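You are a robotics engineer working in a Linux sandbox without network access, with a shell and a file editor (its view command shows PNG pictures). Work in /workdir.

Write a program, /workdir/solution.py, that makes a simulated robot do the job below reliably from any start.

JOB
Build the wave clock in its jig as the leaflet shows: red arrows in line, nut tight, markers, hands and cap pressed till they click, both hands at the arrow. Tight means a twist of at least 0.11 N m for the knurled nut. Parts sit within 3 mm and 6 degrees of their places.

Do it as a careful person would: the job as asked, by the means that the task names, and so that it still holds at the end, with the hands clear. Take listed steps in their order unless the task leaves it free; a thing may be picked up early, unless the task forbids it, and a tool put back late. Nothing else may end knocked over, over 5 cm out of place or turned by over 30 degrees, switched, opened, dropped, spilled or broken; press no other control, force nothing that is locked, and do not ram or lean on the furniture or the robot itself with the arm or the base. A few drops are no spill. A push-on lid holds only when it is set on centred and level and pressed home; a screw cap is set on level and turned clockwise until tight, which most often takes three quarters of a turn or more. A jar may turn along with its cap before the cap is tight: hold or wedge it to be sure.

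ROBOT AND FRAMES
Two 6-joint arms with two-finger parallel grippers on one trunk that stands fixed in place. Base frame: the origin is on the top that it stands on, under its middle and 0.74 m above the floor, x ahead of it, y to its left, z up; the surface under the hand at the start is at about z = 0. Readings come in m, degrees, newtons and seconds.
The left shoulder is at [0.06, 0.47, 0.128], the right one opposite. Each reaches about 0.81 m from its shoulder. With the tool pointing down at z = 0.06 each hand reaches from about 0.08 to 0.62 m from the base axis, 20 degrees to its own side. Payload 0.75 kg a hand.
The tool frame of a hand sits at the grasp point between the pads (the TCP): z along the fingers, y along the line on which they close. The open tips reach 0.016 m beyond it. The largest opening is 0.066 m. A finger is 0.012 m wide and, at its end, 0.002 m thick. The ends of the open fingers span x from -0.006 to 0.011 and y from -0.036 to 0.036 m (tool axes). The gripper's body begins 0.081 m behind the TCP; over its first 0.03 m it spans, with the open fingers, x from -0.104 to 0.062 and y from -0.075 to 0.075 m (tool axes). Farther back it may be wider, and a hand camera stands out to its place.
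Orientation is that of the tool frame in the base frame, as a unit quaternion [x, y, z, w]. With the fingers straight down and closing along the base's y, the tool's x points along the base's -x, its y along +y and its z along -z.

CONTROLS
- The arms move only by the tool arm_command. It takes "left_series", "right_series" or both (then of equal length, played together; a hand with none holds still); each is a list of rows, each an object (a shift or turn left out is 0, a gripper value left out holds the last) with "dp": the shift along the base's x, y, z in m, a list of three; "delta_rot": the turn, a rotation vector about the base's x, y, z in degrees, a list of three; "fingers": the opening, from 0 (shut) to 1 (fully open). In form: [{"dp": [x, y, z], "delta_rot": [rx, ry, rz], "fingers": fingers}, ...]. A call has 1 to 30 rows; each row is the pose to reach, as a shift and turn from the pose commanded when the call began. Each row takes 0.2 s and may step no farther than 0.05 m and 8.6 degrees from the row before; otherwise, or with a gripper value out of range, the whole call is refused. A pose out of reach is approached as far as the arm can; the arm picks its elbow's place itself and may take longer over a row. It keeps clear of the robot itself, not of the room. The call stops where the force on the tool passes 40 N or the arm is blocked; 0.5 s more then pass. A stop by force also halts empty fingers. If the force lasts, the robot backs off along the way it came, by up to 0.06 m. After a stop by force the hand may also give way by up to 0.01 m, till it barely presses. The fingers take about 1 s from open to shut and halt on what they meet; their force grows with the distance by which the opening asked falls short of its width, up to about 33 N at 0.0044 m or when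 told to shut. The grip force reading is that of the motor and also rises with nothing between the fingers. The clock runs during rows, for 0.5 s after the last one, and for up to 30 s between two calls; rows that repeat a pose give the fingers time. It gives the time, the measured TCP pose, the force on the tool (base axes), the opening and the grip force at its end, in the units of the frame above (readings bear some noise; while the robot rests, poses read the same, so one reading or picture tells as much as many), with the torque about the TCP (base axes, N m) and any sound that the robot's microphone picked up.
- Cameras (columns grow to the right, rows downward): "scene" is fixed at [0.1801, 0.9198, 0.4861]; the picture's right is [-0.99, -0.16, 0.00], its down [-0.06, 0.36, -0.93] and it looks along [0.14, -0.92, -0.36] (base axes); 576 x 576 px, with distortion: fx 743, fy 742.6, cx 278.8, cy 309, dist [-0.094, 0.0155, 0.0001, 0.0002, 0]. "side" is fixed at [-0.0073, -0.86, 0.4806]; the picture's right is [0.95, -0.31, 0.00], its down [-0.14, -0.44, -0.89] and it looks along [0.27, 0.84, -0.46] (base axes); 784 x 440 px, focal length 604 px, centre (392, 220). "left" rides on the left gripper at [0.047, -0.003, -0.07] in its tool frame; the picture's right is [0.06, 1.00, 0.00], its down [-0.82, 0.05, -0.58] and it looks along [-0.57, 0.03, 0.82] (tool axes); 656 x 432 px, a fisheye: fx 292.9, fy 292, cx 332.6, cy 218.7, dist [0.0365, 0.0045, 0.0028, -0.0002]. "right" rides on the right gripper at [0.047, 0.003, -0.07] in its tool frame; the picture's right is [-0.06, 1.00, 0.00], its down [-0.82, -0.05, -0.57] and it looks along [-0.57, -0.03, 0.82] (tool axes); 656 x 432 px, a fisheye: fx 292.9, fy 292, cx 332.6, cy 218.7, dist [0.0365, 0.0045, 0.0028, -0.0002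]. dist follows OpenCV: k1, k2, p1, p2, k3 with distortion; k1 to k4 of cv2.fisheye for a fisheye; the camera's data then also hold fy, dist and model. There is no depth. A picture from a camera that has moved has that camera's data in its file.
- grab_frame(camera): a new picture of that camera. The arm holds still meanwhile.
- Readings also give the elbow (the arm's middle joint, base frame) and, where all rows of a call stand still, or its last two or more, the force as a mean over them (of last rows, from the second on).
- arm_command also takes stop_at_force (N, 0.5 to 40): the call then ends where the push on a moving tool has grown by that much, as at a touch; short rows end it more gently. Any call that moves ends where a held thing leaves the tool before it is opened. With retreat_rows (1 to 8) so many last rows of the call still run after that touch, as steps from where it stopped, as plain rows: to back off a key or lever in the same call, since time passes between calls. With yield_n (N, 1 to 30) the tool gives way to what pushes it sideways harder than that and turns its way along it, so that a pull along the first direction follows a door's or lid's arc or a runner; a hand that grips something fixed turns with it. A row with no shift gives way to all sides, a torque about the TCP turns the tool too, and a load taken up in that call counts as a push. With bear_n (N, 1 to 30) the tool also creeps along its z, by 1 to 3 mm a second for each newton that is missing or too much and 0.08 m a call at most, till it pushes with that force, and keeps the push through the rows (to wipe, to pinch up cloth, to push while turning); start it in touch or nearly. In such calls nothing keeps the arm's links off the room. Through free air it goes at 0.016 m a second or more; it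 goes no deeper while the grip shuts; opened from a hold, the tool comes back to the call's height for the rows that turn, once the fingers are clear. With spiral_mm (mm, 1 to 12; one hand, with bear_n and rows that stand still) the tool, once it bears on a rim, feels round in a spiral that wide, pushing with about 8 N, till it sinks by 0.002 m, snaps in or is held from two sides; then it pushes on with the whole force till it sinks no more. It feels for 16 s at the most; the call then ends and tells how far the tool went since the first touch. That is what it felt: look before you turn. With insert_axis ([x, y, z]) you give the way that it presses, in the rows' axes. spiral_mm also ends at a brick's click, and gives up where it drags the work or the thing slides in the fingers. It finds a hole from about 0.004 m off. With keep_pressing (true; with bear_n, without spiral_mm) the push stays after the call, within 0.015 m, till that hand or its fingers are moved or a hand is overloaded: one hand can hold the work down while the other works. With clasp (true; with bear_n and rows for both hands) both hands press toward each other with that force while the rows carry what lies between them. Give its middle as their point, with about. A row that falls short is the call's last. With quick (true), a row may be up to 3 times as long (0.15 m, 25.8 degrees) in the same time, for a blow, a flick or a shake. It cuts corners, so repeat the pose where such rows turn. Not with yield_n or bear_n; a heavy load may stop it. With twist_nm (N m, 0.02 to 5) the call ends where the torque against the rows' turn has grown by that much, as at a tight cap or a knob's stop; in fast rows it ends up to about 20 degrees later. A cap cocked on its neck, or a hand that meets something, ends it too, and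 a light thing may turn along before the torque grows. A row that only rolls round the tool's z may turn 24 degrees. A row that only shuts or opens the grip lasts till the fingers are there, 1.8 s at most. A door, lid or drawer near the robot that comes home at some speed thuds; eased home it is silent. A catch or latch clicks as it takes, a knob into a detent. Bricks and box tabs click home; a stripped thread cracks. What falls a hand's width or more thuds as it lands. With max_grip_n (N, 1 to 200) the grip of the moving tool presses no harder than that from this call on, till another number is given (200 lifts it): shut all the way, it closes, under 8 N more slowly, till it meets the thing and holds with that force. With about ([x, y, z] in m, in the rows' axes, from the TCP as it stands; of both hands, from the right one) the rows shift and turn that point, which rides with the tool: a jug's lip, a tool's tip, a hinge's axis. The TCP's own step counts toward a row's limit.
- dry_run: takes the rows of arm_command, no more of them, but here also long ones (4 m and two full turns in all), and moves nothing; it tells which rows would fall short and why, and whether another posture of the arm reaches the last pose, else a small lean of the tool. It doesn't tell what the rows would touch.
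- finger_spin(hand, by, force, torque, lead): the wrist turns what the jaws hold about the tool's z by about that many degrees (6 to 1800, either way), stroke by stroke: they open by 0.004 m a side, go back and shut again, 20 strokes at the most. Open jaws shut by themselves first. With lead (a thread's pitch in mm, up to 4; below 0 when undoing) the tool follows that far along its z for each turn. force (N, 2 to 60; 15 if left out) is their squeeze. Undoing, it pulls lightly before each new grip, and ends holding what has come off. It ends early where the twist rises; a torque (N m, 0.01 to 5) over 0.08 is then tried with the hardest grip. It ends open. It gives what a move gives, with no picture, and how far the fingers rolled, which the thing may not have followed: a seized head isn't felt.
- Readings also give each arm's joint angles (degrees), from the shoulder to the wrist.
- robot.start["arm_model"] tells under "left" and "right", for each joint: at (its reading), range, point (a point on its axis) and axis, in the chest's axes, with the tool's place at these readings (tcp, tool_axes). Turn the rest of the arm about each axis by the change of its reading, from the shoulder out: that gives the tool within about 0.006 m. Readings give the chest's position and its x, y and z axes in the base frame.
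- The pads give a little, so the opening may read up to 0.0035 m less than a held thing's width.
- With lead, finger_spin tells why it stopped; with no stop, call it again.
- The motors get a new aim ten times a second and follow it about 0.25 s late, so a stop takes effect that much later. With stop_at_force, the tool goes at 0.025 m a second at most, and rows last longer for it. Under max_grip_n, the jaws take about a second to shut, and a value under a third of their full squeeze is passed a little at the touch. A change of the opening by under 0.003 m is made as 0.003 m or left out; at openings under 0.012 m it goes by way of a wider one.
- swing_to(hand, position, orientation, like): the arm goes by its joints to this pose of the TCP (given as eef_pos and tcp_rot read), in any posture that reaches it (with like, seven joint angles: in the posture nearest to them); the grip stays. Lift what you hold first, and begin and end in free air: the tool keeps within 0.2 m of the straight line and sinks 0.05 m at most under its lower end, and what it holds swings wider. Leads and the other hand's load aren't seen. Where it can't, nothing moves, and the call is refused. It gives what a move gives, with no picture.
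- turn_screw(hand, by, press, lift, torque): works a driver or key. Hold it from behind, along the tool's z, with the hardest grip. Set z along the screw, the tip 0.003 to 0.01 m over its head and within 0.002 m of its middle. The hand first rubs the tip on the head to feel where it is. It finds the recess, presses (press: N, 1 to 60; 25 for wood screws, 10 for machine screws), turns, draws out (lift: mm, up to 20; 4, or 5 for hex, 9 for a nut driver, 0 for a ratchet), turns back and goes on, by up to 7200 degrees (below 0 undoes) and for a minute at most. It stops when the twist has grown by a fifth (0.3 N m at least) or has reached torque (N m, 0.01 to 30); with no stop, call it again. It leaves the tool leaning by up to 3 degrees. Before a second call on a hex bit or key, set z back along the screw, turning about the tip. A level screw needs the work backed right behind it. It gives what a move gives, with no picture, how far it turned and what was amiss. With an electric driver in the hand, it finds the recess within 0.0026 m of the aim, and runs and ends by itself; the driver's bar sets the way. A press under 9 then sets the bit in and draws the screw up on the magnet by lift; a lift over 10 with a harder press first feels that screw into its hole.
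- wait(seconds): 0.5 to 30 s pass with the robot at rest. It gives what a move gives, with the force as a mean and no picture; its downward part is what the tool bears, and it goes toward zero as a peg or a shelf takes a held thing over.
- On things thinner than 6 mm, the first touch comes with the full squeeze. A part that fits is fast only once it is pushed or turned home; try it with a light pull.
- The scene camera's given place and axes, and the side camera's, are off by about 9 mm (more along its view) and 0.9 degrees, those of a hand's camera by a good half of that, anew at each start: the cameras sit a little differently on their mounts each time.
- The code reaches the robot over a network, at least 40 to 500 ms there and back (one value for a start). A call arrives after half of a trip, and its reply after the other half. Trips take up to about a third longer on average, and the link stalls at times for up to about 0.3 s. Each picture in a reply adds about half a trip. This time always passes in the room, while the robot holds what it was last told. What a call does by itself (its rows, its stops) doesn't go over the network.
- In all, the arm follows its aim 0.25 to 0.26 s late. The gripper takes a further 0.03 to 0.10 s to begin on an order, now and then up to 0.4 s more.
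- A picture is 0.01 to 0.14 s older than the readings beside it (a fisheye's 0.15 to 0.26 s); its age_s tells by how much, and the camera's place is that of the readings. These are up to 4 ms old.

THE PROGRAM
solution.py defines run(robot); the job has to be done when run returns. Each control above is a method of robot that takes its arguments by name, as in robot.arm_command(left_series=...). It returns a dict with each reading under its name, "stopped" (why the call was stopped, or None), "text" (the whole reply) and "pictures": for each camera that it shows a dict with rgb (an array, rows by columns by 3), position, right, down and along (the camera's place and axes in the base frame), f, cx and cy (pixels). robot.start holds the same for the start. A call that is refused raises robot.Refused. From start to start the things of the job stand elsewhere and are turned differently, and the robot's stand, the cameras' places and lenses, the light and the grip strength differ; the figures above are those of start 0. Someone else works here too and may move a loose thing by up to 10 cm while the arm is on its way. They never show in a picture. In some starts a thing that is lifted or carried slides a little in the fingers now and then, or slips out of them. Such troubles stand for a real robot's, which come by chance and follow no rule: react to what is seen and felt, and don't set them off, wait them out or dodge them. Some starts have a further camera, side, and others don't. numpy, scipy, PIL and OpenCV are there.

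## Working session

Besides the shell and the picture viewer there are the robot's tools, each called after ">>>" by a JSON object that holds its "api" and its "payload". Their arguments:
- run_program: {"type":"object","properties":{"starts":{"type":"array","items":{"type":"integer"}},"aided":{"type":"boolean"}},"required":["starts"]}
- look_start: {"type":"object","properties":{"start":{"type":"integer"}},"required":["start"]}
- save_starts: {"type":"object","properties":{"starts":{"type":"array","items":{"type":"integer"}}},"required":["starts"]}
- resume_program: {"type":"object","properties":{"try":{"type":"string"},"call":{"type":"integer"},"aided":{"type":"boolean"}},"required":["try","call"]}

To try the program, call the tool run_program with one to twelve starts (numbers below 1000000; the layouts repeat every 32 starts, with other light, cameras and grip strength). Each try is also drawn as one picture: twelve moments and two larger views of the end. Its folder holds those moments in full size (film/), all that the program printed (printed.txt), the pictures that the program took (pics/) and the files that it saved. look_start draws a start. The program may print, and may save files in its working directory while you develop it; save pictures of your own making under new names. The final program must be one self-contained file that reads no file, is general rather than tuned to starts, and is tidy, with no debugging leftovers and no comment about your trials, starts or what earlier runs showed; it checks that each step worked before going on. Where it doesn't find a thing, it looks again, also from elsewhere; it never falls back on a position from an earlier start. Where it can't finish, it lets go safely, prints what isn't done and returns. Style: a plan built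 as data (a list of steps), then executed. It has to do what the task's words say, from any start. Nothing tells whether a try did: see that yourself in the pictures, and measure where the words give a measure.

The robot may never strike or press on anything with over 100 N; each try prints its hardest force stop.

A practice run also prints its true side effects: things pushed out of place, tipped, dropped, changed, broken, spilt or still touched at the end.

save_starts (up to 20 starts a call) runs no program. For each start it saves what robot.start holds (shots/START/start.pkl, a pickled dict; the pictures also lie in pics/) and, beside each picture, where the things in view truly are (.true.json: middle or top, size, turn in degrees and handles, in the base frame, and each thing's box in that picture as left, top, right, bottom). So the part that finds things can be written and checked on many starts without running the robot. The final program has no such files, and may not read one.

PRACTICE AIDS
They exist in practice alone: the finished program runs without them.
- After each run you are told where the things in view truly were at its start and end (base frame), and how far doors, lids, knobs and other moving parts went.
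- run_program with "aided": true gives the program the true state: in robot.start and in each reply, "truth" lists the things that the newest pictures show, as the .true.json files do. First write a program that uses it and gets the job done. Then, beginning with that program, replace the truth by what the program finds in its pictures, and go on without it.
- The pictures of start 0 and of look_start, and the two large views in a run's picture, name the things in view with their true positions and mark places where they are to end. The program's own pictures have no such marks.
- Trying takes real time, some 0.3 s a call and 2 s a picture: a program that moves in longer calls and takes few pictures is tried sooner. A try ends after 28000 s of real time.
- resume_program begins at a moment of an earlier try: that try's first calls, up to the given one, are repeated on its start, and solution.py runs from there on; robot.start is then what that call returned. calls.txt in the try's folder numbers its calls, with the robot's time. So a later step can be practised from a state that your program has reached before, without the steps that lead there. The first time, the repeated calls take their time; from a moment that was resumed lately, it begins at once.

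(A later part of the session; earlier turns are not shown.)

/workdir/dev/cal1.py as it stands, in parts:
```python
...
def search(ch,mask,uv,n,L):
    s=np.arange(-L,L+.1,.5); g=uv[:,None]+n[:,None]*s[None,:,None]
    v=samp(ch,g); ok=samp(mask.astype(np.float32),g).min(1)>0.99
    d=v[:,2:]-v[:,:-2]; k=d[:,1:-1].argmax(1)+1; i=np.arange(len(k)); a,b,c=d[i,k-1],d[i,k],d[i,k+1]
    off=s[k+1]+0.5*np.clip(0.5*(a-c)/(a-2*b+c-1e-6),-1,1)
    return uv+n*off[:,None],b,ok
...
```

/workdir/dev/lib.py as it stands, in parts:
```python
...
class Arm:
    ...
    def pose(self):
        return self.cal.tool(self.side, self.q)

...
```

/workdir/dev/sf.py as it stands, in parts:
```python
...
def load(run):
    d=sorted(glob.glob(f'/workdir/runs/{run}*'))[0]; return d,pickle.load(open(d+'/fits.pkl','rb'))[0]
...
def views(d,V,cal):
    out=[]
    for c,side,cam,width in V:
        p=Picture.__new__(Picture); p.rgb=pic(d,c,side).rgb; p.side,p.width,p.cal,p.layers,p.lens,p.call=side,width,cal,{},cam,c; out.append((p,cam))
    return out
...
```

```bash
cd /workdir; cat src/i_stock.py
```

```text
# ---------------------------------------------------------------- finding the parts

CELL = 0.002
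GONE, PLAUSIBLE, SURE = 0.33, 0.5, 0.66
BENCH_AREA = ((-0.05, 0.7), (-0.6, 0.56))
TRAY_SLOTS = {RUBBER: (-0.09, -0.025, 0), BRASS: (-0.03, -0.025, 0), NUT: (0.03, -0.025, 0), MINUTE: (-0.1, 0.025, 0), HOUR: (0.025, 0.025, 0)}
# Places that the survey looks at, and by which arm; those of the second round only if something is still missing.
SURVEY = [[('right', 0.1, -0.03), ('right', 0.06, -0.2), ('right', 0.2, -0.36), ('right', 0.38, -0.38), ('right', 0.56, -0.3), ('right', 0.4, -0.08), ('left', 0.14, 0.08)],
          [('left', 0.3, 0.05), ('left', 0.44, 0.2), ('left', 0.3, 0.36), ('left', 0.08, 0.2), ('right', 0.25, -0.15), ('right', 0.44, -0.2), ('right', 0.4, -0.5)]]


def likeness(kind, pose, views):
    """How much more of a part's colour the views show inside its outline than around it."""
    scores = []
    for picture, camera in views:
        hulls = [cv2.convexHull(camera.project(pose(solid)).astype(np.float32))[:, 0] for solid in kind.solids[:1 if kind is MOVEMENT else None]]
        corner = np.vstack(hulls).min(0).round() - 10
        width, height = np.minimum(np.vstack(hulls).max(0) - corner + 10, 700).astype(int)
        inside = np.zeros((height, width), np.uint8)
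        for hull in hulls:
            cv2.fillConvexPoly(inside, ((hull - corner) * 16).round().astype(np.int32), 1, cv2.LINE_8, 4)
        away = cv2.distanceTransform(1 - inside, cv2.DIST_L2, 3)
        pixels = np.dstack(np.meshgrid(np.arange(width), np.arange(height))) + corner
        tone, clear = sample(picture.layer(kind.tone), pixels), sample(picture.layer('clear'), pixels) > 0.99
        inner, ring = clear & (inside > 0), clear & (away > 1.2) & (away < 5)
        if inner.sum() > 20 and ring.sum() > 20:
            scores.append(tone[inner].mean() - tone[ring].mean())
    return float(np.mean(scores)) if scores else 0.0


def bore_evidence(pose, views):
    """How far the views bear out which way up the cap is: a dark dot marks its bore, and its dome has none."""
    scores, around = [], heading(np.arange(0, 360, 30.0))
    for picture, camera in views:
        facing = unit(pose.p - camera.p) @ pose.R[:, 2]
        end = pose @ level(Z * CAP.height * (facing < 0))
        light = sample(picture.layer('light'), camera.project(end(around * np.array([0.3, 1, 1.7, 4])[:, None, None] * MM)))
        scores.append(facing * (0.7 - min(1, light[:3].min() / max(np.median(light[3]), 1e-3))))
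    return 0.3 * float(np.mean(scores)) - 0.05


def footprint(kind, yaw):
    """A filter that answers to a part's shape, seen from above, in a map of its colour."""
    solids = kind.solids[:2 if kind in HANDS else 1]
    reach = int(max(norm(solid[:, :2]).max() for solid in solids) / CELL) + 6
    inside = np.zeros((2 * reach + 1,) * 2, np.uint8)
    for solid in solids:
        cv2.fillConvexPoly(inside, cv2.convexHull(((level([0, 0, 0], yaw)(solid)[:, 1::-1] / CELL + reach) * 16).astype(np.int32)), 1, cv2.LINE_8, 4)
    away = cv2.distanceTransform(1 - inside, cv2.DIST_L2, 3)
    ring = (away > 1.5) & (away < 4)
    return (inside / inside.sum() - ring / ring.sum()).astype(np.float32)


def attitudes_at_rest(kind, yaw):
    """The ways in which a part can lie."""
    if kind is MOVEMENT:
        return [turn(Z * (yaw + k)) for k in (0, 90, 180, 270)]
    if kind in POINTED:
        return [turn(Z * yaw), turn(Z * yaw) @ turn(X * 180) @ turn(Y * -np.degrees(0.0065 / kind.solids[1][:, 0].max()))]
    tilts, sided = {LARGE: (44, 90), SMALL: (53, 90), CAP: (90, 140), NUT: (90,)}.get(kind, ()), kind in PUSH_FITS
    return [np.eye(3)] + [turn(X * 180)] * sided + [turn(Z * k) @ turn(Y * tilt) for tilt in tilts for k in range(0, 360 if sided else 180, 45)]


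def overlap(a, b):
    return min(solid.distance(second.middle[None])[0] - second.kind.width / 4 for first, second in ((a, b), (b, a)) for solid in first.solids()) < 0


class Stock(Bench):
    """The bench with its loose parts."""

    def loose(self, kind=None):
        return [part for part in self.parts if not part.fitted and kind in (None, part.kind)]

    def missing(self, kind):
        return KIT[kind] - sum(part.kind is kind for part in self.parts) - sum(bool(arm.load) and arm.load.part.kind is kind for arm in self.arms.values())

    def floor(self, points, margin=0.0):
        """The height of the surface, parts aside, under each point or within a margin of it."""
        flat = np.reshape(points, (-1, 3)) * [1, 1, 0] + Z * 0.003
        return np.max([(top.distance(flat) < margin) * 2 * top.half[2] for top in self.surfaces()], axis=0).reshape(np.shape(points)[:-1])

    def on_board(self, name, point):
        return bool(Solid(self.places[name], *BOARDS[name]).distance(point[None] * [1, 1, 0] + Z * 0.003)[0] < 0)

    def best_views(self, pictures, point, count=3):
        """The nearest views of a point that differ in direction."""
        chosen = []
        for picture, camera in sorted(map(self.view, pictures), key=lambda view: norm(view[1].p - point)):
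            around = camera.project(point + 0.008 * heading(np.arange(0, 360, 90.0)))
            sight = unit(camera.p - point)
            if sample(picture.layer('clear'), around).min() > 0.99 and sight[2] > 0.45 and all(angle_between(sight, c.p - point) > 10 for _, c in chosen):
                chosen.append((picture, camera))
            if len(chosen) == count:
                break
        return chosen

    def examine(self, kind, place, yaw, pictures, known=None):
        """How well, from 0 to 1, a part of this kind explains the pictures of a place, and in what pose; no pose if they do not show the place."""
        def tried(start, favour):
            fit = fit_part(kind, start, (4, 4, 0.15, 0.3, 0.3, 15 if kind in POINTED or 10 < start.tilt < 170 else 0.01), views, 0.005)
            favour += bore_evidence(fit.pose, views) if kind is CAP else 0.03 * (start.tilt < 10)
            return (fit.support + likeness(kind, fit.pose, views)) / 2 + favour, fit.pose

        place = np.array([*place[:2], self.floor(place, 0.003)])
        views = self.best_views(pictures, place + Z * 0.008)
        if not views:
            return 0.0, None
        holes = list(self.places['rack'](RACK_HOLES)) + [self.places['dial'](dial_hole(hour)) for hour in HOURS if 'dial' in self.places]
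        starts = [kind.resting(place, R) for R in attitudes_at_rest(kind, yaw)]
        results = [tried(Pose(hole), 0.1) for hole in holes if kind.peg and norm((hole - place)[:2]) < 0.006]
        if known and min(abs(start.tilt - known.tilt) for start in starts) < 5:
            results.append(tried(known, 0))
        if kind is not CAP and not known:
            starts[2:] = sorted(starts[2:], key=lambda start: -likeness(kind, start, views))[:5]
        if kind is CAP or max((score for score, _ in results), default=0) < 0.8:
            results += [tried(start, 0) for start in starts]
        return max(results, key=lambda result: result[0])

    def tone_maps(self, pictures, cells):
        """For each colour, the share of the pictures that show it just above each cell."""
        cells = cells + Z * (self.floor(cells) + 0.006)[..., None]
        count = np.zeros(cells.shape[:2], np.float32)
        totals = {tone: count.copy() for tone in {'bench'} | {kind.tone for kind in KIT}}
        for picture, camera in map(self.view, pictures):
            pixels, sight = camera.project(cells), camera.p - cells
            weight = sample(picture.layer('clear'), pixels) * (sight[..., 2] > 0.55 * norm(sight)) * (norm(sight) < 0.45)
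            count += weight
            for tone, total in totals.items():
                total += weight * sample(picture.layer(tone), pixels)
        return {tone: total / np.maximum(count, 1) for tone, total in totals.items()}

    def open_ground(self, cells, bench):
        """Which cells are on the table, but neither under the robot, the leaflet or a known part, nor on a red arrow."""
        flat, floor, table = cells.reshape(-1, 3), self.floor(cells).ravel(), np.zeros(bench.shape, np.uint8)
        ground = np.argwhere((bench > 0.5) | (floor.reshape(bench.shape) > 0))[:, ::-1].astype(np.int32)
        if len(ground):
            cv2.fillConvexPoly(table, cv2.convexHull(ground), 1)
        arrows = [pillar(self.places[name](X * radius) * [1, 1, 0], 0.01, 1) for name, radius in (('jig', 0.13), ('dial', 0.07)) if name in self.places]
        free = np.min([solid.distance(flat) for solid in [TRUNK_FOOT] + PEDESTALS + arrows], axis=0) > 0.008
        if 'leaflet' in self.places:
            x, y, _ = self.places['leaflet'].inverse()(flat).T
            free &= (x < -0.005) | (np.abs(y) > LEAFLET_LENGTH / 2 + 0.02)
        for solid in (solid for part in self.parts for solid in part.solids()):
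            near = norm(flat[:, :2] - solid.foot.p[:2]) < 2 * norm(solid.half) + 0.01
            free[near] &= np.min([solid.distance(flat[near] + Z * (floor[near, None] + z)) for z in (0.002, 0.009)], axis=0) > 0.003
        return free.reshape(bench.shape) & ndimage.binary_erosion(table, iterations=8)

    def candidates(self, kind, cells, tones, allowed):
        """Places, each with a yaw, at which a part of this kind may be: its slot in the tray, then where its colour and shape show best."""
        if kind in TRAY_SLOTS:
            slot = self.places['tray'] @ level(TRAY_SLOTS[kind])
            if np.any(allowed & (norm(cells - slot.p) < CELL)):
                yield slot.p, slot.yaw
        yaws = range(0, 90, 10) if kind is MOVEMENT else range(0, 360, 6) if kind in POINTED else [0]
        answers = np.array([cv2.filter2D(tones, -1, footprint(kind, yaw), borderType=cv2.BORDER_REPLICATE) for yaw in yaws])
        peaks = answers.max(0) * allowed
        while peaks.max() > 0.22:
            at = np.unravel_index(peaks.argmax(), peaks.shape)
            peaks *= norm(cells - cells[at]) > 0.9 * kind.width
            yield cells[at], yaws[answers[:, at[0], at[1]].argmax()]

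    def enter(self, part):
        if self.missing(part.kind) and not any(overlap(part, other) for other in self.parts):
            self.parts.append(part)

    def take_stock(self, pictures, centre=(0.3, 0.0), radius=0.7):
        """Brings the list of loose parts within a radius of a centre up to date with the pictures."""
        for part in self.loose():
            if norm(part.middle[:2] - centre[:2]) < radius:
                score, pose = self.examine(part.kind, part.middle, part.pose.yaw, pictures, part.pose)
                part.pose = pose or part.pose
                if pose and score < GONE:
                    self.parts.remove(part)
        xs, ys = (np.arange(max(c - radius - 0.03, low), min(c + radius + 0.03, high), CELL) for c, (low, high) in zip(centre, BENCH_AREA))
        cells = np.stack(np.meshgrid(xs, ys, [0], indexing='ij'), -1)[:, :, 0]
        maps, doubtful = self.tone_maps(pictures, cells), []
        for kind in filter(self.missing, KIT):
            allowed = self.open_ground(cells, maps['bench']) & (norm(cells[..., :2] - centre[:2]) < radius)
            for place, yaw in itertools.islice(self.candidates(kind, cells, maps[kind.tone], allowed), self.missing(kind) + 7):
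                score, pose = self.examine(kind, place, yaw, pictures)
                if score > SURE:
                    self.enter(Part(kind, pose))
                elif score > PLAUSIBLE:
                    doubtful.append((score, Part(kind, pose)))
                if not self.missing(kind):
                    break
        for _, part in sorted(doubtful, key=lambda pair: -pair[0]):
            self.enter(part)

    def survey(self, kinds, pictures=()):
        """Looks over the bench until all parts of these kinds are known."""
        for places in SURVEY:
            pictures = [*pictures, *(picture for side, x, y in places for picture in self.looks(self.arms[side], np.array([x, y, 0]), 0.28, 2, WIDE_VIEWS))]
            self.take_stock(pictures)
            if not any(map(self.missing, kinds)):
                return
```

```bash
cd /workdir/dev; grep -n "" ../runs/053_start274/log.txt | awk -F'#' '{split($2,a," "); if (a[1]>=486 && a[1]<=528) print}' | cut -c1-200 | grep -v "plan_move.*NONE" | head -70; cat pp.py | head -20
```

```text
214:#486 DONE 15 clock 1182.8
215:#486 STEP 16 marker clicked in at 9
216:#491   examine large marker 0.83 [261.3, -217.0, 5.7] yaw-0.0 tilt0.1 d [-0.2, 0.0, -0.1]
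218:#491   plan_move large marker [261.3, -217.0, 5.7] yaw-0.0 tilt0.1 right gripyaw  lean 5/5 depth 6.0 to table [115.0, 75.0, 6.3] yaw90.0 tilt0.0 q [ 53.   5. 128.  -3.  41.  -7.] [86. 42. 65. -3. 
219:#493   fit take large marker d [-0.0, 0.1, 0.0] [-0.  0.  0.] sup 0.90/78 -> [261.3, -216.9, 5.7] yaw-0.0 tilt0.1
220:#499   take w 0.0166 cpu0.2
221:#501   fit measure_load large marker d [-0.2, -0.2, 0.6] [ 0.  -0.2 -0. ] sup 1.00/54 -> [-0.2, -0.2, 0.6]
222:#503   let_go [115.8, 74.1, 6.4] yaw90.0 tilt0.3 miss [0.8, -0.8, 0.1]
223:#511   examine large marker 0.03 [115.0, 75.0, 6.3] yaw90.0 tilt0.0 d [0.0, 0.0, 0.0]
224:#525   examine small marker 0.97 [151.5, -42.5, 12.0] yaw0.0 tilt0.0 d [0.0, -0.7, 0.0]
225:#525   examine large marker 0.61 [132.0, 8.0, 6.0] yaw0.0 tilt0.0 d [0.1, -0.5, -4.0]
226:#525   plan_move large marker [132.0, 8.0, 6.0] yaw0.0 tilt0.0 left gripyaw  lean 0/0 depth 3.5 to dial [300.1, 200.7, 55.0] yaw-46.0 tilt0.0 q [80. 30. 86.  3. 64.  5.] [ 47.   8. 110.   3.  62. 
227:#528   fit take large marker d [-0.3, 3.1, -0.0] [-0. -0. -0.] sup 0.85/66 -> [131.7, 11.2, 6.0] yaw-0.0 tilt0.0
# whole pictures by call: python pp.py run call call ... [-s scale]
from sf import *
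a=sys.argv[1:]; s=1
if '-s' in a: s=float(a[-1]); a=a[:-2]
d=sorted(glob.glob(f'/workdir/runs/{a[0]}*'))[0]
sheet([cv2.resize(pic(d,int(c),'').rgb,None,fx=s,fy=s,interpolation=cv2.INTER_AREA) for c in a[1:]],cols=2 if s>0.7 else 3,labels=a[1:])
```

```bash
cd /workdir/dev; awk '$1>=486 && $1<=529' ../runs/053_start274/calls.txt | grep grab_frame | cut -c1-100; rm -f ../tmp/m.png; python3 pp.py 053_start274 $(awk '$1>=486 && $1<=528' ../runs/053_start274/calls.txt | grep grab_frame | awk '{print $1}') -s 0.6 && echo ok
```

```text
489 1190.8 s grab_frame
491 1195.3 s grab_frame
493 1199.6 s grab_frame
501 1215.1 s grab_frame
509 1234.1 s grab_frame
511 1238.5 s grab_frame
513 1242.6 s grab_frame
515 1247.8 s grab_frame
518 1256.3 s grab_frame
520 1261.6 s grab_frame
523 1271.7 s grab_frame
525 1276.0 s grab_frame
528 1289.2 s grab_frame
ok
```

View /workdir/tmp/m.png

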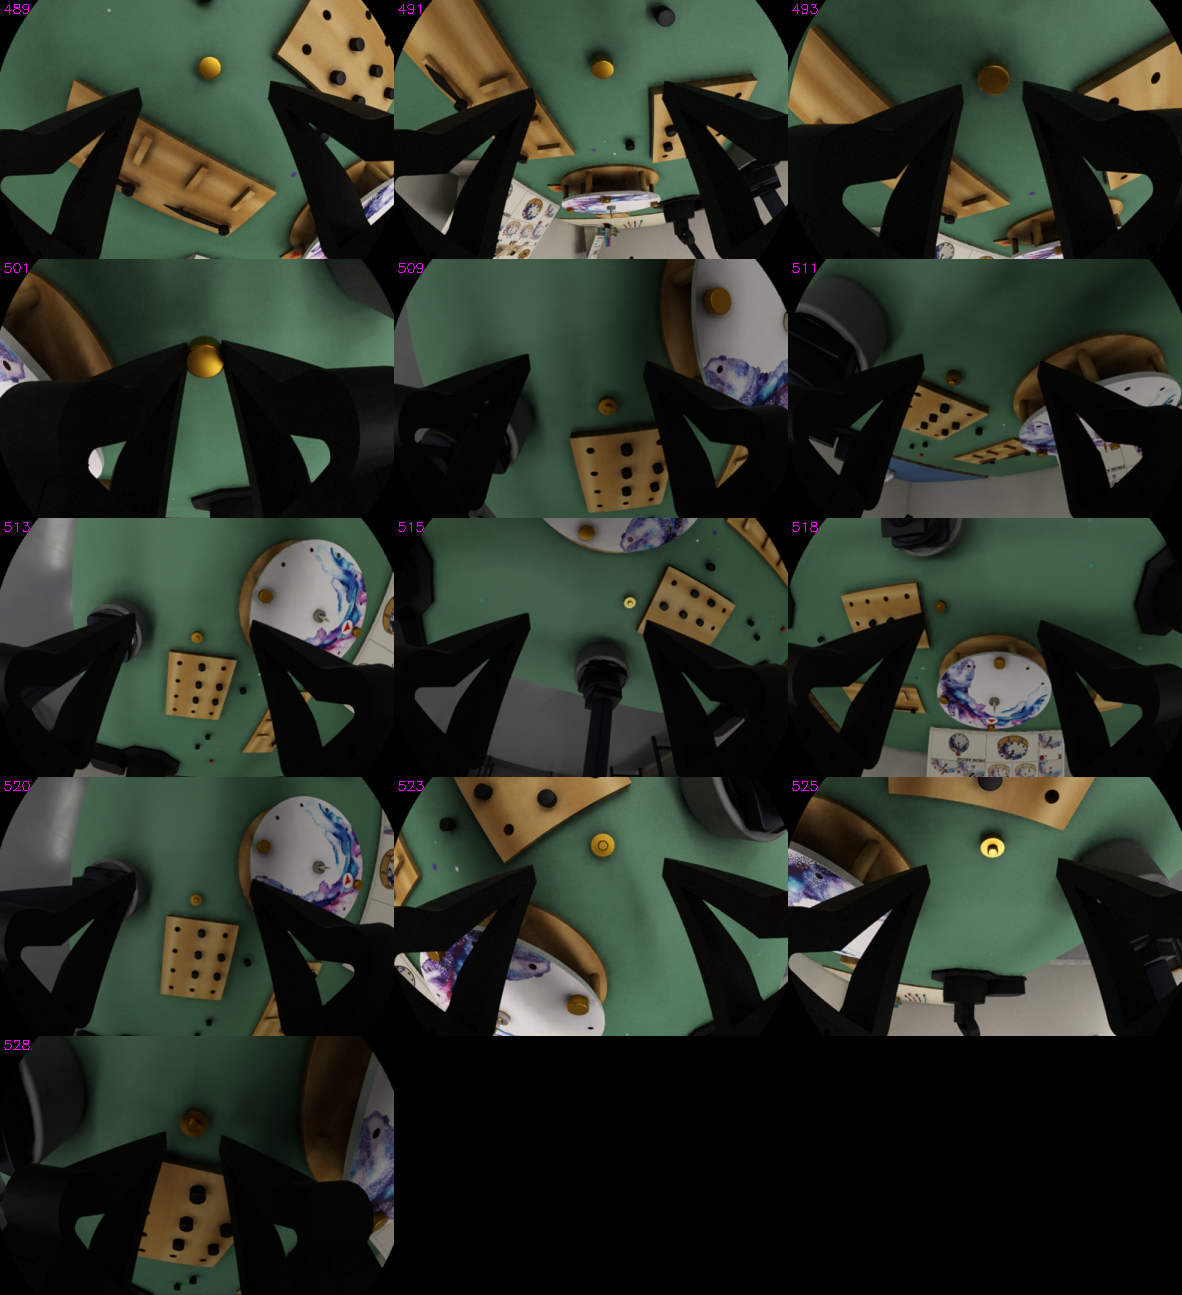

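```bash
cd /workdir/dev; python3 - <<'E'
from sf import *
d,F=load('053_start274')
for n,w,what,f,V in F:
    if 511<=n<=525 and what is not None and getattr(what,'name','')=='large marker':
        vs=views(d,V,pickle.load(open(d+'/fits.pkl','rb'))[1]) if False else None
        print(n,w,(f.pose.p*1000).round(1),round(f.pose.tilt),round(f.support,2),f.count,[c for c,*_ in V])
E
sed -n 1,200p tr.py
```

```text
511 examine [115.   75.    6.3] 0 0.03 0 [511, 509]
520 examine [131.9   8.5  10. ] 180 0.72 0 [520, 515, 518]
525 examine [132.   8.   6.] 0 0.61 0 [525, 523]
# practice harness: tracing, checkpoints
import sys,time,pickle,os,traceback,inspect as _i
import lib
from lib import *
from hx import Rec,mm,note
import dv
np.set_printoptions(precision=3,suppress=True,linewidth=190)
PEEK=False; LOG=None; FITS=[]; RB=None; JOB=None
def log(*a): print(f'#{RB.n if RB else 0}',*a,file=LOG,flush=True)
def ps(p): return f'{mm(p.p)} yaw{p.yaw:.1f} tilt{p.tilt:.1f}'
def caller():
    f=sys._getframe(2)
    while f.f_code.co_name.startswith('<') or f.f_code.co_name in('tried','best_fit'): f=f.f_back
    return f.f_code.co_name
def install():
    fp,fs,look,nt=lib.fit_part,lib.fit_shape,Arm.look,Arm.note
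    def keep(who,what,start,f,views):
        FITS.append((RB.n,who,what,f,[(p.call,p.side,c,p.width) for p,c in views]))
        log('  fit',who,getattr(what,'name',None) or getattr(what,'func',what).__name__,'d',mm(f.pose.p-start.p),turn_of(f.pose.R@start.R.T).round(1),'sup %.2f/%d'%(f.support,f.count),'->',ps(f.pose) if who!='measure_load' else mm(f.pose.p))
    def fit_part(kind,start,sigma,views,reach=0.004):
        f=fp(kind,start,sigma,views,reach); who=caller()
        if who not in('examine','see','take','measure_load'): keep(who,kind,start,f,views)
        return f
    bf=lib.best_fit
    def best_fit(kind,starts,sigma,views,reach=0.004):
        f=bf(kind,starts,sigma,views,reach); who=caller()
        if who=='see': FITS.append((RB.n,who,kind,f,[(p.call,p.side,c,p.width) for p,c in views]))
        else: keep(who,kind,starts[0],f,views)
        return f
    lib.best_fit=best_fit
    def fit_shape(shape,start,sigma,views,reach=0.004):
        f=fs(shape,start,sigma,views,reach); keep(caller(),shape,start,f,views); return f
    lib.fit_part,lib.fit_shape=fit_part,fit_shape
    def look2(s): p=look(s); p.call=RB.n; return p
    Arm.look=look2
    def note2(s,reply,adrift=False):
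        r=nt(s,reply,adrift); t=note(reply)
        if t or reply['stopped']: log('  NOTE',s.side,reply['stopped'],t,'at',mm(s.pose.p),'w',s.width)
        return r
    Arm.note=note2
    ex=Stock.examine
    def examine(s,k,pl,y,P,known=None):
        r=ex(s,k,pl,y,P,known)
        if r[1] and (r[0]>0.45 or known):
            FITS.append((RB.n,'examine',k,Fit(r[1],r[0],0),[(p.call,p.side,c,p.width) for p,c in s.best_views(P,k.middle(r[1]))]))
            if len(P)<3: log('  examine',k.name,'%.2f'%r[0],ps(r[1]),'d',known and mm(r[1].p-known.p))
        return r
    Stock.examine=examine
    def wrapm(cls,name,fmt):
        m=getattr(cls,name)
        def w(s,*a,**k):
            t=time.process_time(); r=m(s,*a,**k); log(' ',name,fmt(s,r,*a,**k),'cpu%.1f'%(time.process_time()-t)); return r
        setattr(cls,name,w)
    def fm(s,r,part,base,goals,final=True,taken_as=None):
        if not r: return f'{part.kind.name} {ps(part.pose)} {base} NONE'
        arm,tool,l=r; g=s.places[base]@l.goal@l.held.inverse()
        return f'{part.kind.name} {ps(part.pose)} {arm.side}{" BALL" if taken_as else ""} gripyaw {(l.held.R[:,0].round(2)).tolist() if part.kind in HANDS else ""} lean {180-tool.tilt:.0f}/{180-g.tilt:.0f} depth {1000*(TIP-l.held(Z*part.kind.height/2)[2]):.1f} to {base} {ps(s.places[base]@l.goal)} q {arm.joints(tool).round()} {arm.joints(g).round()}'
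    wrapm(Handler,'plan_move',fm)
    wrapm(Handler,'take',lambda s,r,arm,tool,l:f'w {arm.width}')
    wrapm(Handler,'press',lambda s,r,*a,**k:f'height {r*1000:.1f}')
    wrapm(Stock,'survey',lambda s,r,*a:str({k.name:s.missing(k) for k in KIT if s.missing(k)}))
    wrapm(Job,'plan_dial_move',lambda s,r:f'turn {r[2]} dial {ps(s.places["dial"])} q {s.left.joints(r[0]).round()} {s.left.joints(s.dial_over_seat(r[1],.011)).round()}')
    def miss(tag,arm):
        if JOB and arm.load and arm.load.part.kind is not DIAL:
            t=JOB.aim(arm); log('   ',tag,mm(arm.pose.p-t.p),turn_of(arm.pose.R@t.R.T).round(1),'F',arm.force,'w',arm.width)
            if PEEK and arm.load.part.kind in HANDS:
                h=arm.load.held; JOB.measure_load(arm,arm.look()); log('    peek',tag,ps(arm.pose@arm.load.held)); arm.load.held=h
        else: log('   ',tag,'at',mm(arm.pose(PINCH)),'F',arm.force)
    pu,sd,fo,ru=Arm.push,Arm.send,Arm.follow,Job.rub
    def push(s,goal,forces,at): pu(s,goal,forces,at); miss('push%d'%forces[-1],s)
    def send(s,c,opening=None,**o):
        sd(s,c,opening,**o)
        if 'bear_n' in o: miss('spiral',s)
    def follow(s,*a,**k):
        r=fo(s,*a,**k); who=sys._getframe(1).f_code.co_name
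        if who in('feel_for_seat','rub'): miss('peck' if who!='rub' else 'rub',s)
        return r
    Arm.push,Arm.send,Arm.follow=push,send,follow
    wrapm(Job,'see',lambda s,r,k,seat,*a:f'{k.name} d {mm(r.pose.p-seat.p)} {ps(r.pose)} sup {r.support:.2f}/{r.count} dial {ps(s.places["dial"])} jig yaw {s.places["jig"].yaw:.1f}')
    wrapm(Job,'nut_holds',lambda s,r,arm:f'{r} {arm.twist}')
    Job.recover=(lambda m:lambda s:(log('RECOVER'),m(s)))(Job.recover)
    lib.print=lambda *a:(log('PRINT',*a),print(f'#{RB.n}',*a))
    lg=Handler.let_go
    def let_go(s,arm,*a):
        if arm.load: log('  let_go',ps(arm.pose@arm.load.held),'miss',mm(arm.pose.p-s.aim(arm).p))
        return lg(s,arm,*a)
    Handler.let_go=let_go
def save(job,name):
    pics=job.cal.pictures; job.cal.pictures=[] if name!=2 else pics
    for a in job.arms.values(): a.robot=None; a.reply={k:v for k,v in a.reply.items() if k!='pictures'}
    pickle.dump((RB.n,job),open(f'ck_{name}.pkl','wb')); job.cal.pictures=pics
    for a in job.arms.values(): a.robot=RB
def begin(robot,ck=None):
    global LOG,RB,JOB
    LOG=open('log.txt','w'); install()
    if ck:
        n,job=pickle.load(open(ck,'rb')); RB=Rec(robot,n)
        for a in job.arms.values(): a.robot=RB; a.read(robot.start); a.clicks=job.clicks
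    else: RB=Rec(robot); job=Job(RB)
    JOB=job; return job
def end(job): job.cal.pictures=[]; pickle.dump((FITS,job.cal),open('fits.pkl','wb'))
def drive(robot,ck=None,only=range(99),hook=None):
    job=begin(robot,ck)
    try:
        if hook: hook(job)
        for k,(name,action) in enumerate(job.plan()):
            if k not in only: continue
            log('STEP',k,name); n=RB.n
            if not job.attempt(action): print('gave up at',k,name); break
            if RB.n>n: save(job,k); log('DONE',k,'clock',max(job.right.reply['clock'],job.left.reply['clock']))
        else: print('all done, call',RB.n)
        job.stand_down()
    except Exception: print(traceback.format_exc()[-900:])
    finally: end(job)
```

```bash
cd /workdir/dev; awk -F'#' '{split($2,a," "); if (a[1]>=400 && a[1]<=520) print}' ../runs/053_start242/log.txt | cut -c1-170 | grep -v "plan_move.*\(NONE\|BALL\)" | head -90; cat ../src/b_camera.py | sed -n 1,200p
```

```text
#401     peck [-0.3, 0.2, 4.5] [-0.2 -0.4 -0.1] F [-0.3 -0.1  4.3] w 0.0163
#408     peck [-0.6, 0.3, 4.7] [ 0.1 -0.1 -0.1] F [-3.8  6.8  0.9] w 0.0163
#415     peck [-0.8, 0.8, 4.8] [-0.3 -0.2 -0. ] F [ 1.8 -3.7  2.8] w 0.0163
#417     peck [-0.4, 0.4, 8.0] [-0.  -0.6 -0.1] F [-0.3 -0.6  7.9] w 0.0163
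#425     peck [-1.0, -0.1, 8.5] [ 0.  -0.7 -0.2] F [ 1.6 -4.3 10.1] w 0.0163
#426   NOTE left None ['the left tool went since the first touch: [-0.0008, 0.0034, -0.0046]'] at [385.4, 96.5, 71.1] w 0.0163
#426     spiral [-1.8, 3.6, 4.0] [-1.6 -1.8 -1. ] F [ 10.9 -14.6   8.9] w 0.0163
#427     push12 [-1.5, 3.7, 3.7] [-0.2 -0.9 -0.8] F [ 7.5 -5.8 21. ] w 0.0165
#428     push20 [-1.4, 3.7, 3.6] [-0.1 -0.7 -0.9] F [ 4.4 -3.5 29.2] w 0.0165
#429     push26 [-1.3, 3.7, 3.5] [-0.1 -0.6 -0.8] F [ 3.6 -0.7 34.7] w 0.0165
#430   NOTE left stopped in row 6 (left hand): the force on the tool passed its limit at 43 N (the readings are from after the stop); the commanded pose is now the measur
#430     push31 [-1.3, 3.4, 3.7] [ 0.1 -0.5 -1. ] F [-1.4  1.8  1.4] w 0.0165
#431     push3 [-1.2, 3.3, 3.9] [ 0.  -0.3 -0.2] F [-1.1  2.8  2.5] w 0.0165
#432   fit measure_load large marker d [-0.0, -0.1, 1.5] [ 0.  -0.1  0. ] sup 0.92/44 -> [-0.0, -0.1, 1.5]
#432 PRINT Setback: the large marker has not gone in.
#432 RECOVER
#435   fit measure_load large marker d [-0.1, 0.0, -0.5] [-0.  -0.2  0. ] sup 1.00/49 -> [-0.1, 0.0, -0.5]
#435   fit refit dial_shape d [-0.5, 0.2, 0.5] [ 0.  -0.   1.8] sup 0.74/67 -> [298.4, 102.8, 55.5] yaw0.4 tilt0.1
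#437     peck [-0.4, 0.0, 4.9] [ 0.  -0.2 -0. ] F [-1.5  3.6  4.9] w 0.0165
#444     peck [-0.0, 0.2, 4.9] [ 0.1 -0.2 -0.1] F [-3.2  4.5  6. ] w 0.0165
#452     peck [-0.2, 0.9, 5.0] [-0.2 -0.4 -0. ] F [ 1.4 -0.5  2.7] w 0.0163
#454     peck [-0.2, 0.7, 4.9] [ 0.  -0.4 -0.2] F [-2.9  5.4  2.4] w 0.0165
#462     peck [-1.5, -0.0, 8.2] [ 0.  -0.6 -0.2] F [-4.1  5.8  5.3] w 0.0165
#463   NOTE left stopped in row 5 (left hand): it sank and bears again, or is held from two sides; the commanded pose is now the measured one ['the left tool went since t
#463     spiral [1.2, -2.1, 4.9] [ 0.7 -0.5  1.2] F [ 0.7 -3.7  3.8] w 0.0165
#471     peck [-1.2, 1.2, 8.1] [-0.  -0.4 -0.4] F [-4.7  6.4  4.1] w 0.0165
#472   NOTE left None ['the left tool went since the first touch: [0.0027, 0.0001, -0.003]'] at [388.4, 97.0, 71.2] w 0.0165
#472     spiral [1.5, 1.2, 5.2] [-1.4 -1.1 -0. ] F [  6.6 -12.8   9.2] w 0.0165
#472 PRINT Setback: the large marker does not find its way in.
#472 RECOVER
#474   fit measure_load large marker d [0.2, -0.1, 2.9] [0.  0.5 0. ] sup 1.00/50 -> [0.2, -0.1, 2.9]
#476   fit measure_load large marker d [-0.7, 0.0, -9.4] [ 0.  -1.7 -0. ] sup 0.94/44 -> [-0.7, 0.0, -9.4]
#478   let_go [114.7, 76.7, 8.3] yaw-90.2 tilt0.1 miss [-0.3, 1.6, 0.8]
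#485   examine large marker 0.79 [114.2, 74.6, 6.0] yaw-0.0 tilt0.1 d [-0.8, -0.4, -1.6]
#485   plan_move large marker [114.2, 74.6, 6.0] yaw-0.0 tilt0.1 left gripyaw  lean 0/0 depth 3.5 to dial [394.6, 103.5, 55.0] yaw-44.6 tilt0.0 q [ 81.  19. 105.   3.  56
#487   fit take large marker d [0.2, 0.3, 0.0] [ 0.  0. -0.] sup 0.86/64 -> [114.4, 75.0, 6.0] yaw-0.0 tilt0.1
#491   take w 0.0163 cpu0.1
#493   fit measure_load large marker d [-0.3, 0.0, 1.5] [-0.  -0.1 -0. ] sup 1.00/43 -> [-0.3, 0.0, 1.5]
#493   fit refit dial_shape d [0.2, 0.4, 0.6] [-0.1 -0.   0.3] sup 0.87/55 -> [298.5, 103.1, 55.6] yaw0.7 tilt0.1
#495     peck [-1.2, 1.2, 3.8] [ 0.3  0.1 -0.2] F [-6.1  5.8 -1.2] w 0.0163
#496   NOTE left None ['heard: snap'] at [396.4, 102.8, 73.4] w 0.0163
#496     push12 [-0.9, 0.9, 2.0] [-0.3 -0.4 -0.2] F [-0.4 -0.1 10.6] w 0.0163
#497     push3 [-0.8, 1.0, 2.3] [-0.1 -0.3 -0.1] F [-3.6  3.9 -2.5] w 0.0163
#497   let_go [394.1, 105.4, 57.3] yaw-44.4 tilt0.3 miss [-0.8, 1.0, 2.3]
#500 DONE 13 clock 1253.2
#500 STEP 14 marker clicked in at 3
#505   fit refit board_shape d [-0.0, -0.3, 0.2] [-0.  -0.   0.4] sup 0.98/131 -> [154.3, -101.4, 0.2] yaw-86.9 tilt0.0
#505   examine large marker 0.77 [115.9, -124.0, 12.0] yaw0.0 tilt0.0 d [0.3, -1.4, 0.1]
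#505   examine large marker 0.81 [113.7, -83.9, 12.0] yaw0.0 tilt0.0 d [0.0, -1.1, 0.1]
#505   examine small marker 0.97 [153.3, -81.5, 12.0] yaw0.0 tilt0.0 d [-0.3, -0.5, 0.1]
#505   plan_move large marker [113.7, -83.9, 12.0] yaw0.0 tilt0.0 right gripyaw  lean 5/5 depth 3.5 to dial [299.8, 6.9, 55.0] yaw60.7 tilt0.0 q [ 84.  14. 111.  -3.  48.
#507   fit take large marker d [-0.2, 0.0, -0.0] [-0.  0.  0.] sup 0.90/65 -> [113.5, -83.9, 12.0] yaw0.0 tilt0.0
#510   take w 0.0161 cpu0.1
#512   fit measure_load large marker d [-0.2, 0.0, 1.5] [-0.  -0.4  0. ] sup 1.00/43 -> [-0.2, 0.0, 1.5]
#512   fit refit dial_shape d [-0.4, -0.1, 0.6] [0.  0.  0.4] sup 0.91/83 -> [298.2, 103.1, 55.6] yaw1.2 tilt0.0
#516   NOTE right None ['heard: snap'] at [301.3, 8.4, 73.4] w 0.0161
#516     peck [-0.5, -1.5, 1.9] [ 0.   0.2 -0. ] F [-3.5 -6.3 -1.2] w 0.0161
#516   let_go [299.5, 5.4, 56.9] yaw61.2 tilt0.2 miss [-0.5, -1.5, 1.9]
#519 DONE 14 clock 1296.1
#519 STEP 15 marker clicked in at 6


# ---------------------------------------------------------------- pictures

LINEAR = ((np.arange(256) / 255.0) ** 2.2).astype(np.float32)


def camera_mount(side):
    """Where a hand camera is meant to sit in its tool's frame."""
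    s = -SENSE[side]
    axes = np.array([[0.0603 * s, 0.9982, 0], [-0.8164, 0.0494 * s, -0.5755], [-0.5744, 0.0346 * s, 0.8179]])
    return Pose([0.0474, -0.0029 * s, -0.0703], Rotation.from_matrix(axes.T).as_matrix())


MOUNT = {side: camera_mount(side) for side in SIDES}


class Camera:
    """A fisheye camera at a pose."""

    def __init__(self, pose, focal, centre, dist):
        self.pose, self.p, self.focal, self.centre, self.dist = pose, pose.p, focal, centre, dist

    def at(self, pose):
        return Camera(pose, self.focal, self.centre, self.dist)

    def stretch(self, theta):
        t, k = theta * theta, self.dist
        return 1 + t * (k[0] + t * (k[1] + t * (k[2] + t * k[3])))

    def project(self, points):
        v = (points - self.p) @ self.pose.R
        r = np.hypot(v[..., 0], v[..., 1]) + 1e-12
        theta = np.minimum(np.arctan2(r, v[..., 2]), 1.7)
        return v[..., :2] * (theta * self.stretch(theta) / r)[..., None] * self.focal + self.centre

    def slope(self, points, normals):
        """How many pixels the points' images move along the normals, per metre along x, y and z."""
        moved = self.project(points[:, None] + 1e-5 * np.eye(3)) - self.project(points)[:, None]
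        return (moved * normals[:, None]).sum(-1) / 1e-5


def sample(image, pixels):
    """Bilinear values of an image at an array of pixel positions; 0 outside it."""
    shape = pixels.shape[:-1]
    count = int(np.prod(shape))
    grid = np.zeros((count // 512 + 1, 512, 2), np.float32)
    grid.reshape(-1, 2)[:count] = pixels.reshape(-1, 2)
    values = cv2.remap(image, grid, None, cv2.INTER_LINEAR)
    return values.reshape(-1, *image.shape[2:])[:count].reshape(shape + image.shape[2:])


@dataclass
class Outline:
    """Points on a thing's edges, each with the edge's direction and a direction out of the thing."""
    points: np.ndarray
    along: np.ndarray
    out: np.ndarray

    def __add__(self, other):
        return Outline(*(np.vstack(pair) for pair in zip(vars(self).values(), vars(other).values())))

    def __getitem__(self, keep):
        return Outline(self.points[keep], self.along[keep], self.out[keep])

    def placed(self, pose):
        return Outline(pose(self.points), self.along @ pose.R.T, self.out @ pose.R.T)

    def flipped(self):
        return Outline(self.points, self.along, -self.out)

    def facing(self, eye):
        """The cosine between each point's way out and its way to the eye."""
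        return (unit(eye - self.points) * self.out).sum(1)

    def seen_by(self, camera):
        """The points' pixels and the outward normals in the picture."""
        pixels = camera.project(self.points)
        tangent = unit(camera.project(self.points + 1e-5 * self.along) - pixels)
        normal = tangent[:, ::-1] * [1, -1]
        outward = ((camera.project(self.points + 1e-5 * self.out) - pixels) * normal).sum(1)
        return pixels, normal * np.where(outward < 0, -1, 1)[:, None]


def joined(outlines):
    return sum(outlines, Outline(*np.zeros((3, 0, 3))))


def circle(centre, radius, count):
    out = heading(np.arange(count) * 360.0 / count)
    return Outline(np.asarray(centre, float) + radius * out, np.cross(Z, out), out)


def line(a, b, out, count, margin=0.06):
    a, b = np.asarray(a, float), np.asarray(b, float)
    points = a + np.outer(np.linspace(margin, 1 - margin, count), b - a)
    return Outline(points, np.tile(unit(b - a), (count, 1)), np.tile(unit(out), (count, 1)))


def polygon(corners, z, spacing, closed=True):
    """The edges between corners that run anticlockwise on the level z."""
    corners = [np.array([x, y, z]) for x, y in corners]
    pairs = zip(corners, corners[1:] + corners[:1] * closed)
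    return joined(line(a, b, np.cross(b - a, Z), max(2, int(norm(b - a) / spacing))) for a, b in pairs)


def rectangle(length, width):
    return [(length / 2, -width / 2), (length / 2, width / 2), (-length / 2, width / 2), (-length / 2, -width / 2)]


def strongest_rise(image, pixels, normals, reach):
    """Offset along each normal, within reach pixels, where the image rises (a colour image: changes) most; and by how much."""
    steps = np.arange(-np.ceil(reach) - 4, np.ceil(reach) + 4.1, 0.5)
    grid = pixels[:, None] + normals[:, None] * steps[:, None]
    aside = (normals[:, ::-1] * [1, -1])[:, None]
    profile = sum(sample(image, grid + aside * k) for k in (-1, 0, 1)) / 3
    rise = ndimage.gaussian_filter1d(profile, 1.6, axis=1, order=1) * 2
    rise = norm(rise) if image.ndim == 3 else rise
    best = np.where(np.abs(steps) <= reach, rise * (1 - 0.4 * (steps / reach) ** 2), -np.inf).argmax(1)
    rows = np.arange(len(best))
    best += np.argmax([rise[rows, best + k] for k in (-1, 0, 1)], axis=0) - 1
    a, b, c = (rise[rows, best + k] for k in (-1, 0, 1))
    offset = steps[best] + 0.25 * np.clip((a - c) / np.minimum(a - 2 * b + c, -1e-9), -1, 1)
    return offset, np.where((b >= a) & (b >= c), b, 0)


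# Edges of a finger, in millimetres from its pad's plane (tool axes): across the tip, up the far side, up the back.
FINGER_EDGES = np.array([[[8.6, 0, 15.6], [-1.4, -0.1, 15.6]], [[-1.35, -0.15, 15.6], [-10.8, 2.5, -10.4]], [[8.5, 1.95, 15.6], [13.8, 13.15, -10.4]]])
FINGER_HULL = np.array([[8.6, 0, 15.6], [-1.4, -0.1, 15.6], [8.5, 1.95, 15.6], [-1.4, 1.95, 15.6], [-10.8, 2.5, -10.4], [13.8, 13.2, -10.4],
                        [-28, 7, -58], [36, 7, -58], [24, 25, -38], [36, 30, -58], [-28, 30, -58]])


def finger_points(points, width, sign):
    return (points * MM + Y * width / 2) * [1, sign, 1]


def finger_outline(width):
    """The fingers' visible edges in the tool's frame."""
    parts = []
    for sign in (1, -1):
        for (a, b), out, count, margin in zip(finger_points(FINGER_EDGES, width, sign), (Z, -Y * sign, Y * sign), (6, 14, 12), (0.22, 0.1, 0.12)):
            parts.append(line(a, b, out, count, margin))
    return joined(parts)


class Picture:
    """A hand camera's picture with the joint angles it was taken at, and its colours sorted."""

    def __init__(self, side, data, q, width, cal):
        self.side, self.q, self.width, self.rgb, self.cal = side, q, width, data['rgb'], cal
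        self.lens = Camera(MOUNT[side], np.array([data['f'], data['fy']]), np.array([data['cx'], data['cy']]) - 0.5, data['dist'])
        self.sightings, self.equations = {}, None

    @lru_cache(maxsize=48)
    def layer(self, name):
        return getattr(self, 'make_' + name)()

    def make_colour(self):
        """Linear colours, scaled so that the green bench has the same colour in every light."""
        colour = LINEAR[self.rgb]
        coarse = cv2.resize(colour, None, fx=0.25, fy=0.25, interpolation=cv2.INTER_AREA).reshape(-1, 3)
        bench = coarse[(coarse[:, 0] < 0.7 * coarse[:, 1]) & (coarse[:, 2] < 0.85 * coarse[:, 1]) & (coarse[:, 1] > 0.03)]
        if len(bench) < 200:
            return colour
        cast = np.median(bench / bench[:, 1:2], axis=0)
        gain = (np.array([0.43, 1, 0.55]) / cast) ** 0.6 * 0.2 / np.percentile(bench[:, 1], 65)
        return colour * gain.astype(np.float32)

    def make_smooth(self):
        return cv2.GaussianBlur(self.layer('colour'), (0, 0), 1.0)

    def make_light(self):
        return self.layer('colour').mean(2)

    def make_shade(self):
        return np.sqrt(self.layer('light'))

    def make_tint(self):
        """Colours in which a change of hue counts for more than a change of brightness."""
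        root = np.sqrt(self.layer('colour') + 0.002)
        return root - 0.7 * root.mean(2, keepdims=True)

    def make_warmth(self):
        return self.layer('colour')[..., 0] - 0.8 * self.layer('colour')[..., 1]

    def make_hue(self):
        """Logarithms of red over green and of blue over green. Wood that a bright exposure has burnt out gets its hue back."""
        logs = np.log(self.layer('smooth') + 0.003)
        red, blue = logs[..., 0] - logs[..., 1], logs[..., 2] - logs[..., 1]
        _, patches, stats, _ = cv2.connectedComponentsWithStats(((red > -0.3) & (blue < -0.3)).astype(np.uint8))
        broad = (patches > 0) & (stats[patches, cv2.CC_STAT_AREA] > 3000)
        burnt = broad & (self.rgb[..., 0] > 240) & (self.layer('smooth')[..., 1] < 0.5) & (red < 0.15) & (blue > -1.6)
        return np.dstack([np.where(burnt, 0.2, red), np.where(burnt, -1, blue)])

    def make_bench(self):
        red, blue = self.layer('hue').transpose(2, 0, 1)
        return ((red < -0.3) & (blue < -0.15)).astype(np.float32)

    def make_wood(self):
        red, blue = self.layer('hue').transpose(2, 0, 1)
```

```bash
cd /workdir; ls runs | awk -F_ '{print $1}' | sort | uniq -c | tail -22 | tr '\n' ' '; echo; python3 - <<'E'
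import glob,re,collections,numpy as np
H=collections.defaultdict(list)
for f in sorted(glob.glob('/workdir/runs/0[345]*/log.txt')):
    run=f.split('/')[-2]
    if int(run[:3])<36: continue
    kind=None; seq=[]
    for l in open(f):
        m=re.search(r'measure_load (large|small|hour|minute|red)',l)
        if m: kind=m.group(1)
        m=re.search(r'peck \[([-\d.]+), ([-\d.]+), ([-\d.]+)\]',l)
        if m and kind in('large','small'): H[kind].append((float(m.group(3)),run))
for k,v in H.items():
    z=np.array([a for a,_ in v]); print(k,len(z))
    h,e=np.histogram(z,np.arange(-1,10.1,0.5))
    print(' '.join(f'{a:.1f}:{b}' for a,b in zip(e,h)))
    print([ (a,r) for a,r in v if 4.2<a<6.5])
E
```

```text
      1 027       1 028       1 029       1 030       1 031       4 032       4 033       1 034       4 035       8 036       8 037       1 038       6 039       8 040       8 041      10 042      10 043       1 044      12 045       1 046      12 047      10 053 
large 309
-1.0:0 -0.5:0 0.0:0 0.5:3 1.0:6 1.5:38 2.0:56 2.5:36 3.0:25 3.5:9 4.0:7 4.5:11 5.0:13 5.5:17 6.0:40 6.5:32 7.0:10 7.5:2 8.0:3 8.5:1 9.0:0 9.5:0
[(6.2, '040_start34'), (5.8, '040_start34'), (5.2, '040_start51'), (6.2, '040_start51'), (6.1, '040_start51'), (6.1, '040_start51'), (5.9, '040_start60'), (6.2, '040_start60'), (5.7, '041_start35'), (6.2, '041_start35'), (6.1, '041_start38'), (5.5, '041_start38'), (6.2, '041_start42'), (5.5, '041_start42'), (6.0, '041_start44'), (5.9, '041_start44'), (6.0, '041_start48'), (5.6, '041_start48'), (6.1, '041_start53'), (6.1, '041_start61'), (4.3, '041_start61'), (6.0, '041_start61'), (5.1, '041_start61'), (4.9, '041_start61'), (6.1, '041_start61'), (4.4, '041_start61'), (6.4, '041_start61'), (6.1, '041_start61'), (6.3, '041_start61'), (5.4, '042_start32'), (5.3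, '042_start32'), (4.5, '042_start32'), (5.3, '042_start32'), (5.1, '042_start43'), (5.4, '042_start43'), (4.9, '042_start50'), (5.4, '042_start57'), (4.7, '042_start59'), (6.4, '042_start59'), (4.4, '042_start59'), (5.9, '042_start67'), (6.3, '042_start67'), (6.2, '042_start77'), (5.8, '042_start77'), (6.0, '042_start77'), (5.8, '042_start93'), (5.4, '042_start93'), (6.2, '045_start132'), (6.4, '045_start134'), (6.2, '045_start134'), (5.9, '045_start140'), (6.0, '045_start140'), (6.3, '045_start140'), (6.2, '045_start147'), (6.4, '045_start147'), (5.9, '045_start147'), (6.2, '045_start147'), (6.3, '045_start147'), (4.6, '045_start147'), (5.9, '045_start149'), (6.2, '045_start150'), (5.6, '045_start151'), (6.4, '045_start152'), (6.3, '045_start152'), (6.0, '045_start152'), (6.2, '045_start155'), (5.8, '045_start155'), (5.9, '053_start208'), (5.3, '053_start208'), (5.3, '053_start211'), (5.3, '053_start211'), (6.2, '053_start222'), (6.2, '053_start222'), (6.4, '053_start222'), (6.4, '053_start222'), (4.5, '053_start242'), (4.7, '053_start242'), (4.8, '053_start242'), (4.9, '053_start242'), (4.9, '053_start242'), (5.0, '053_start242'), (4.9, '053_start242'), (5.8, '053_start276'), (6.0, '053_start276')]
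small 439
-1.0:0 -0.5:1 0.0:8 0.5:12 1.0:61 1.5:137 2.0:62 2.5:15 3.0:16 3.5:5 4.0:10 4.5:28 5.0:30 5.5:33 6.0:12 6.5:6 7.0:3 7.5:0 8.0:0 8.5:0 9.0:0 9.5:0
[(5.9, '040_start36'), (5.9, '040_start36'), (5.0, '040_start36'), (5.8, '040_start36'), (5.9, '040_start36'), (5.4, '040_start36'), (5.6, '040_start36'), (5.4, '040_start36'), (5.5, '040_start36'), (4.6, '040_start36'), (5.9, '040_start60'), (6.1, '040_start60'), (5.6, '040_start60'), (5.8, '040_start60'), (4.6, '040_start60'), (4.6, '041_start35'), (4.7, '041_start35'), (5.5, '041_start35'), (5.4, '041_start42'), (4.9, '041_start48'), (5.4, '041_start48'), (5.2, '041_start53'), (5.6, '041_start53'), (5.7, '041_start53'), (4.4, '041_start53'), (5.5, '041_start53'), (5.4, '041_start53'), (5.1, '041_start61'), (4.4, '042_start33'), (5.1, '042_start33'), (4.7, '042_start33'), (5.3, '042_start33'), (4.9, '042_start43'), (4.6, '042_start43'), (4.8, '042_start43'), (5.5, '042_start43'), (4.9, '042_start50'), (4.5, '042_start57'), (4.7, '042_start57'), (5.7, '042_start57'), (5.7, '042_start57'), (5.2, '042_start57'), (4.8, '042_start57'), (6.4, '042_start57'), (6.0, '042_start58'), (6.4, '042_start58'), (5.1, '042_start59'), (5.1, '042_start59'), (5.4, '042_start67'), (5.5, '042_start67'), (5.3, '042_start67'), (5.4, '042_start67'), (5.3, '042_start67'), (5.4, '042_start77'), (5.2, '042_start77'), (4.6, '042_start77'), (5.5, '042_start77'), (4.6, '042_start93'), (4.7, '045_start130'), (5.1, '045_start132'), (4.8, '045_start132'), (5.5, '045_start132'), (5.3, '045_start132'), (5.6, '045_start134'), (5.8, '045_start134'), (4.9, '045_start134'), (5.4, '045_start134'), (5.5, '045_start134'), (5.3, '045_start134'), (5.4, '045_start134'), (4.5, '045_start138'), (5.2, '045_start138'), (6.1, '045_start140'), (6.0, '045_start140'),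 (6.2, '045_start140'), (6.2, '045_start140'), (4.9, '045_start140'), (5.8, '045_start144'), (5.8, '045_start144'), (5.4, '045_start144'), (6.0, '045_start147'), (6.1, '045_start150'), (6.1, '045_start150'), (5.0, '045_start150'), (5.7, '045_start150'), (4.6, '045_start152'), (5.8, '045_start152'), (5.5, '045_start152'), (5.5, '045_start152'), (5.3, '045_start152'), (5.7, '045_start152'), (5.1, '045_start155'), (4.8, '045_start155'), (4.6, '045_start155'), (5.6, '045_start155'), (4.9, '053_start173'), (4.8, '053_start178'), (4.6, '053_start178'), (5.7, '053_start178'), (6.0, '053_start269'), (5.0, '053_start269'), (4.3, '053_start269'), (5.5, '053_start276'), (5.7, '053_start276'), (4.6, '053_start276'), (4.5, '053_start276')]
```

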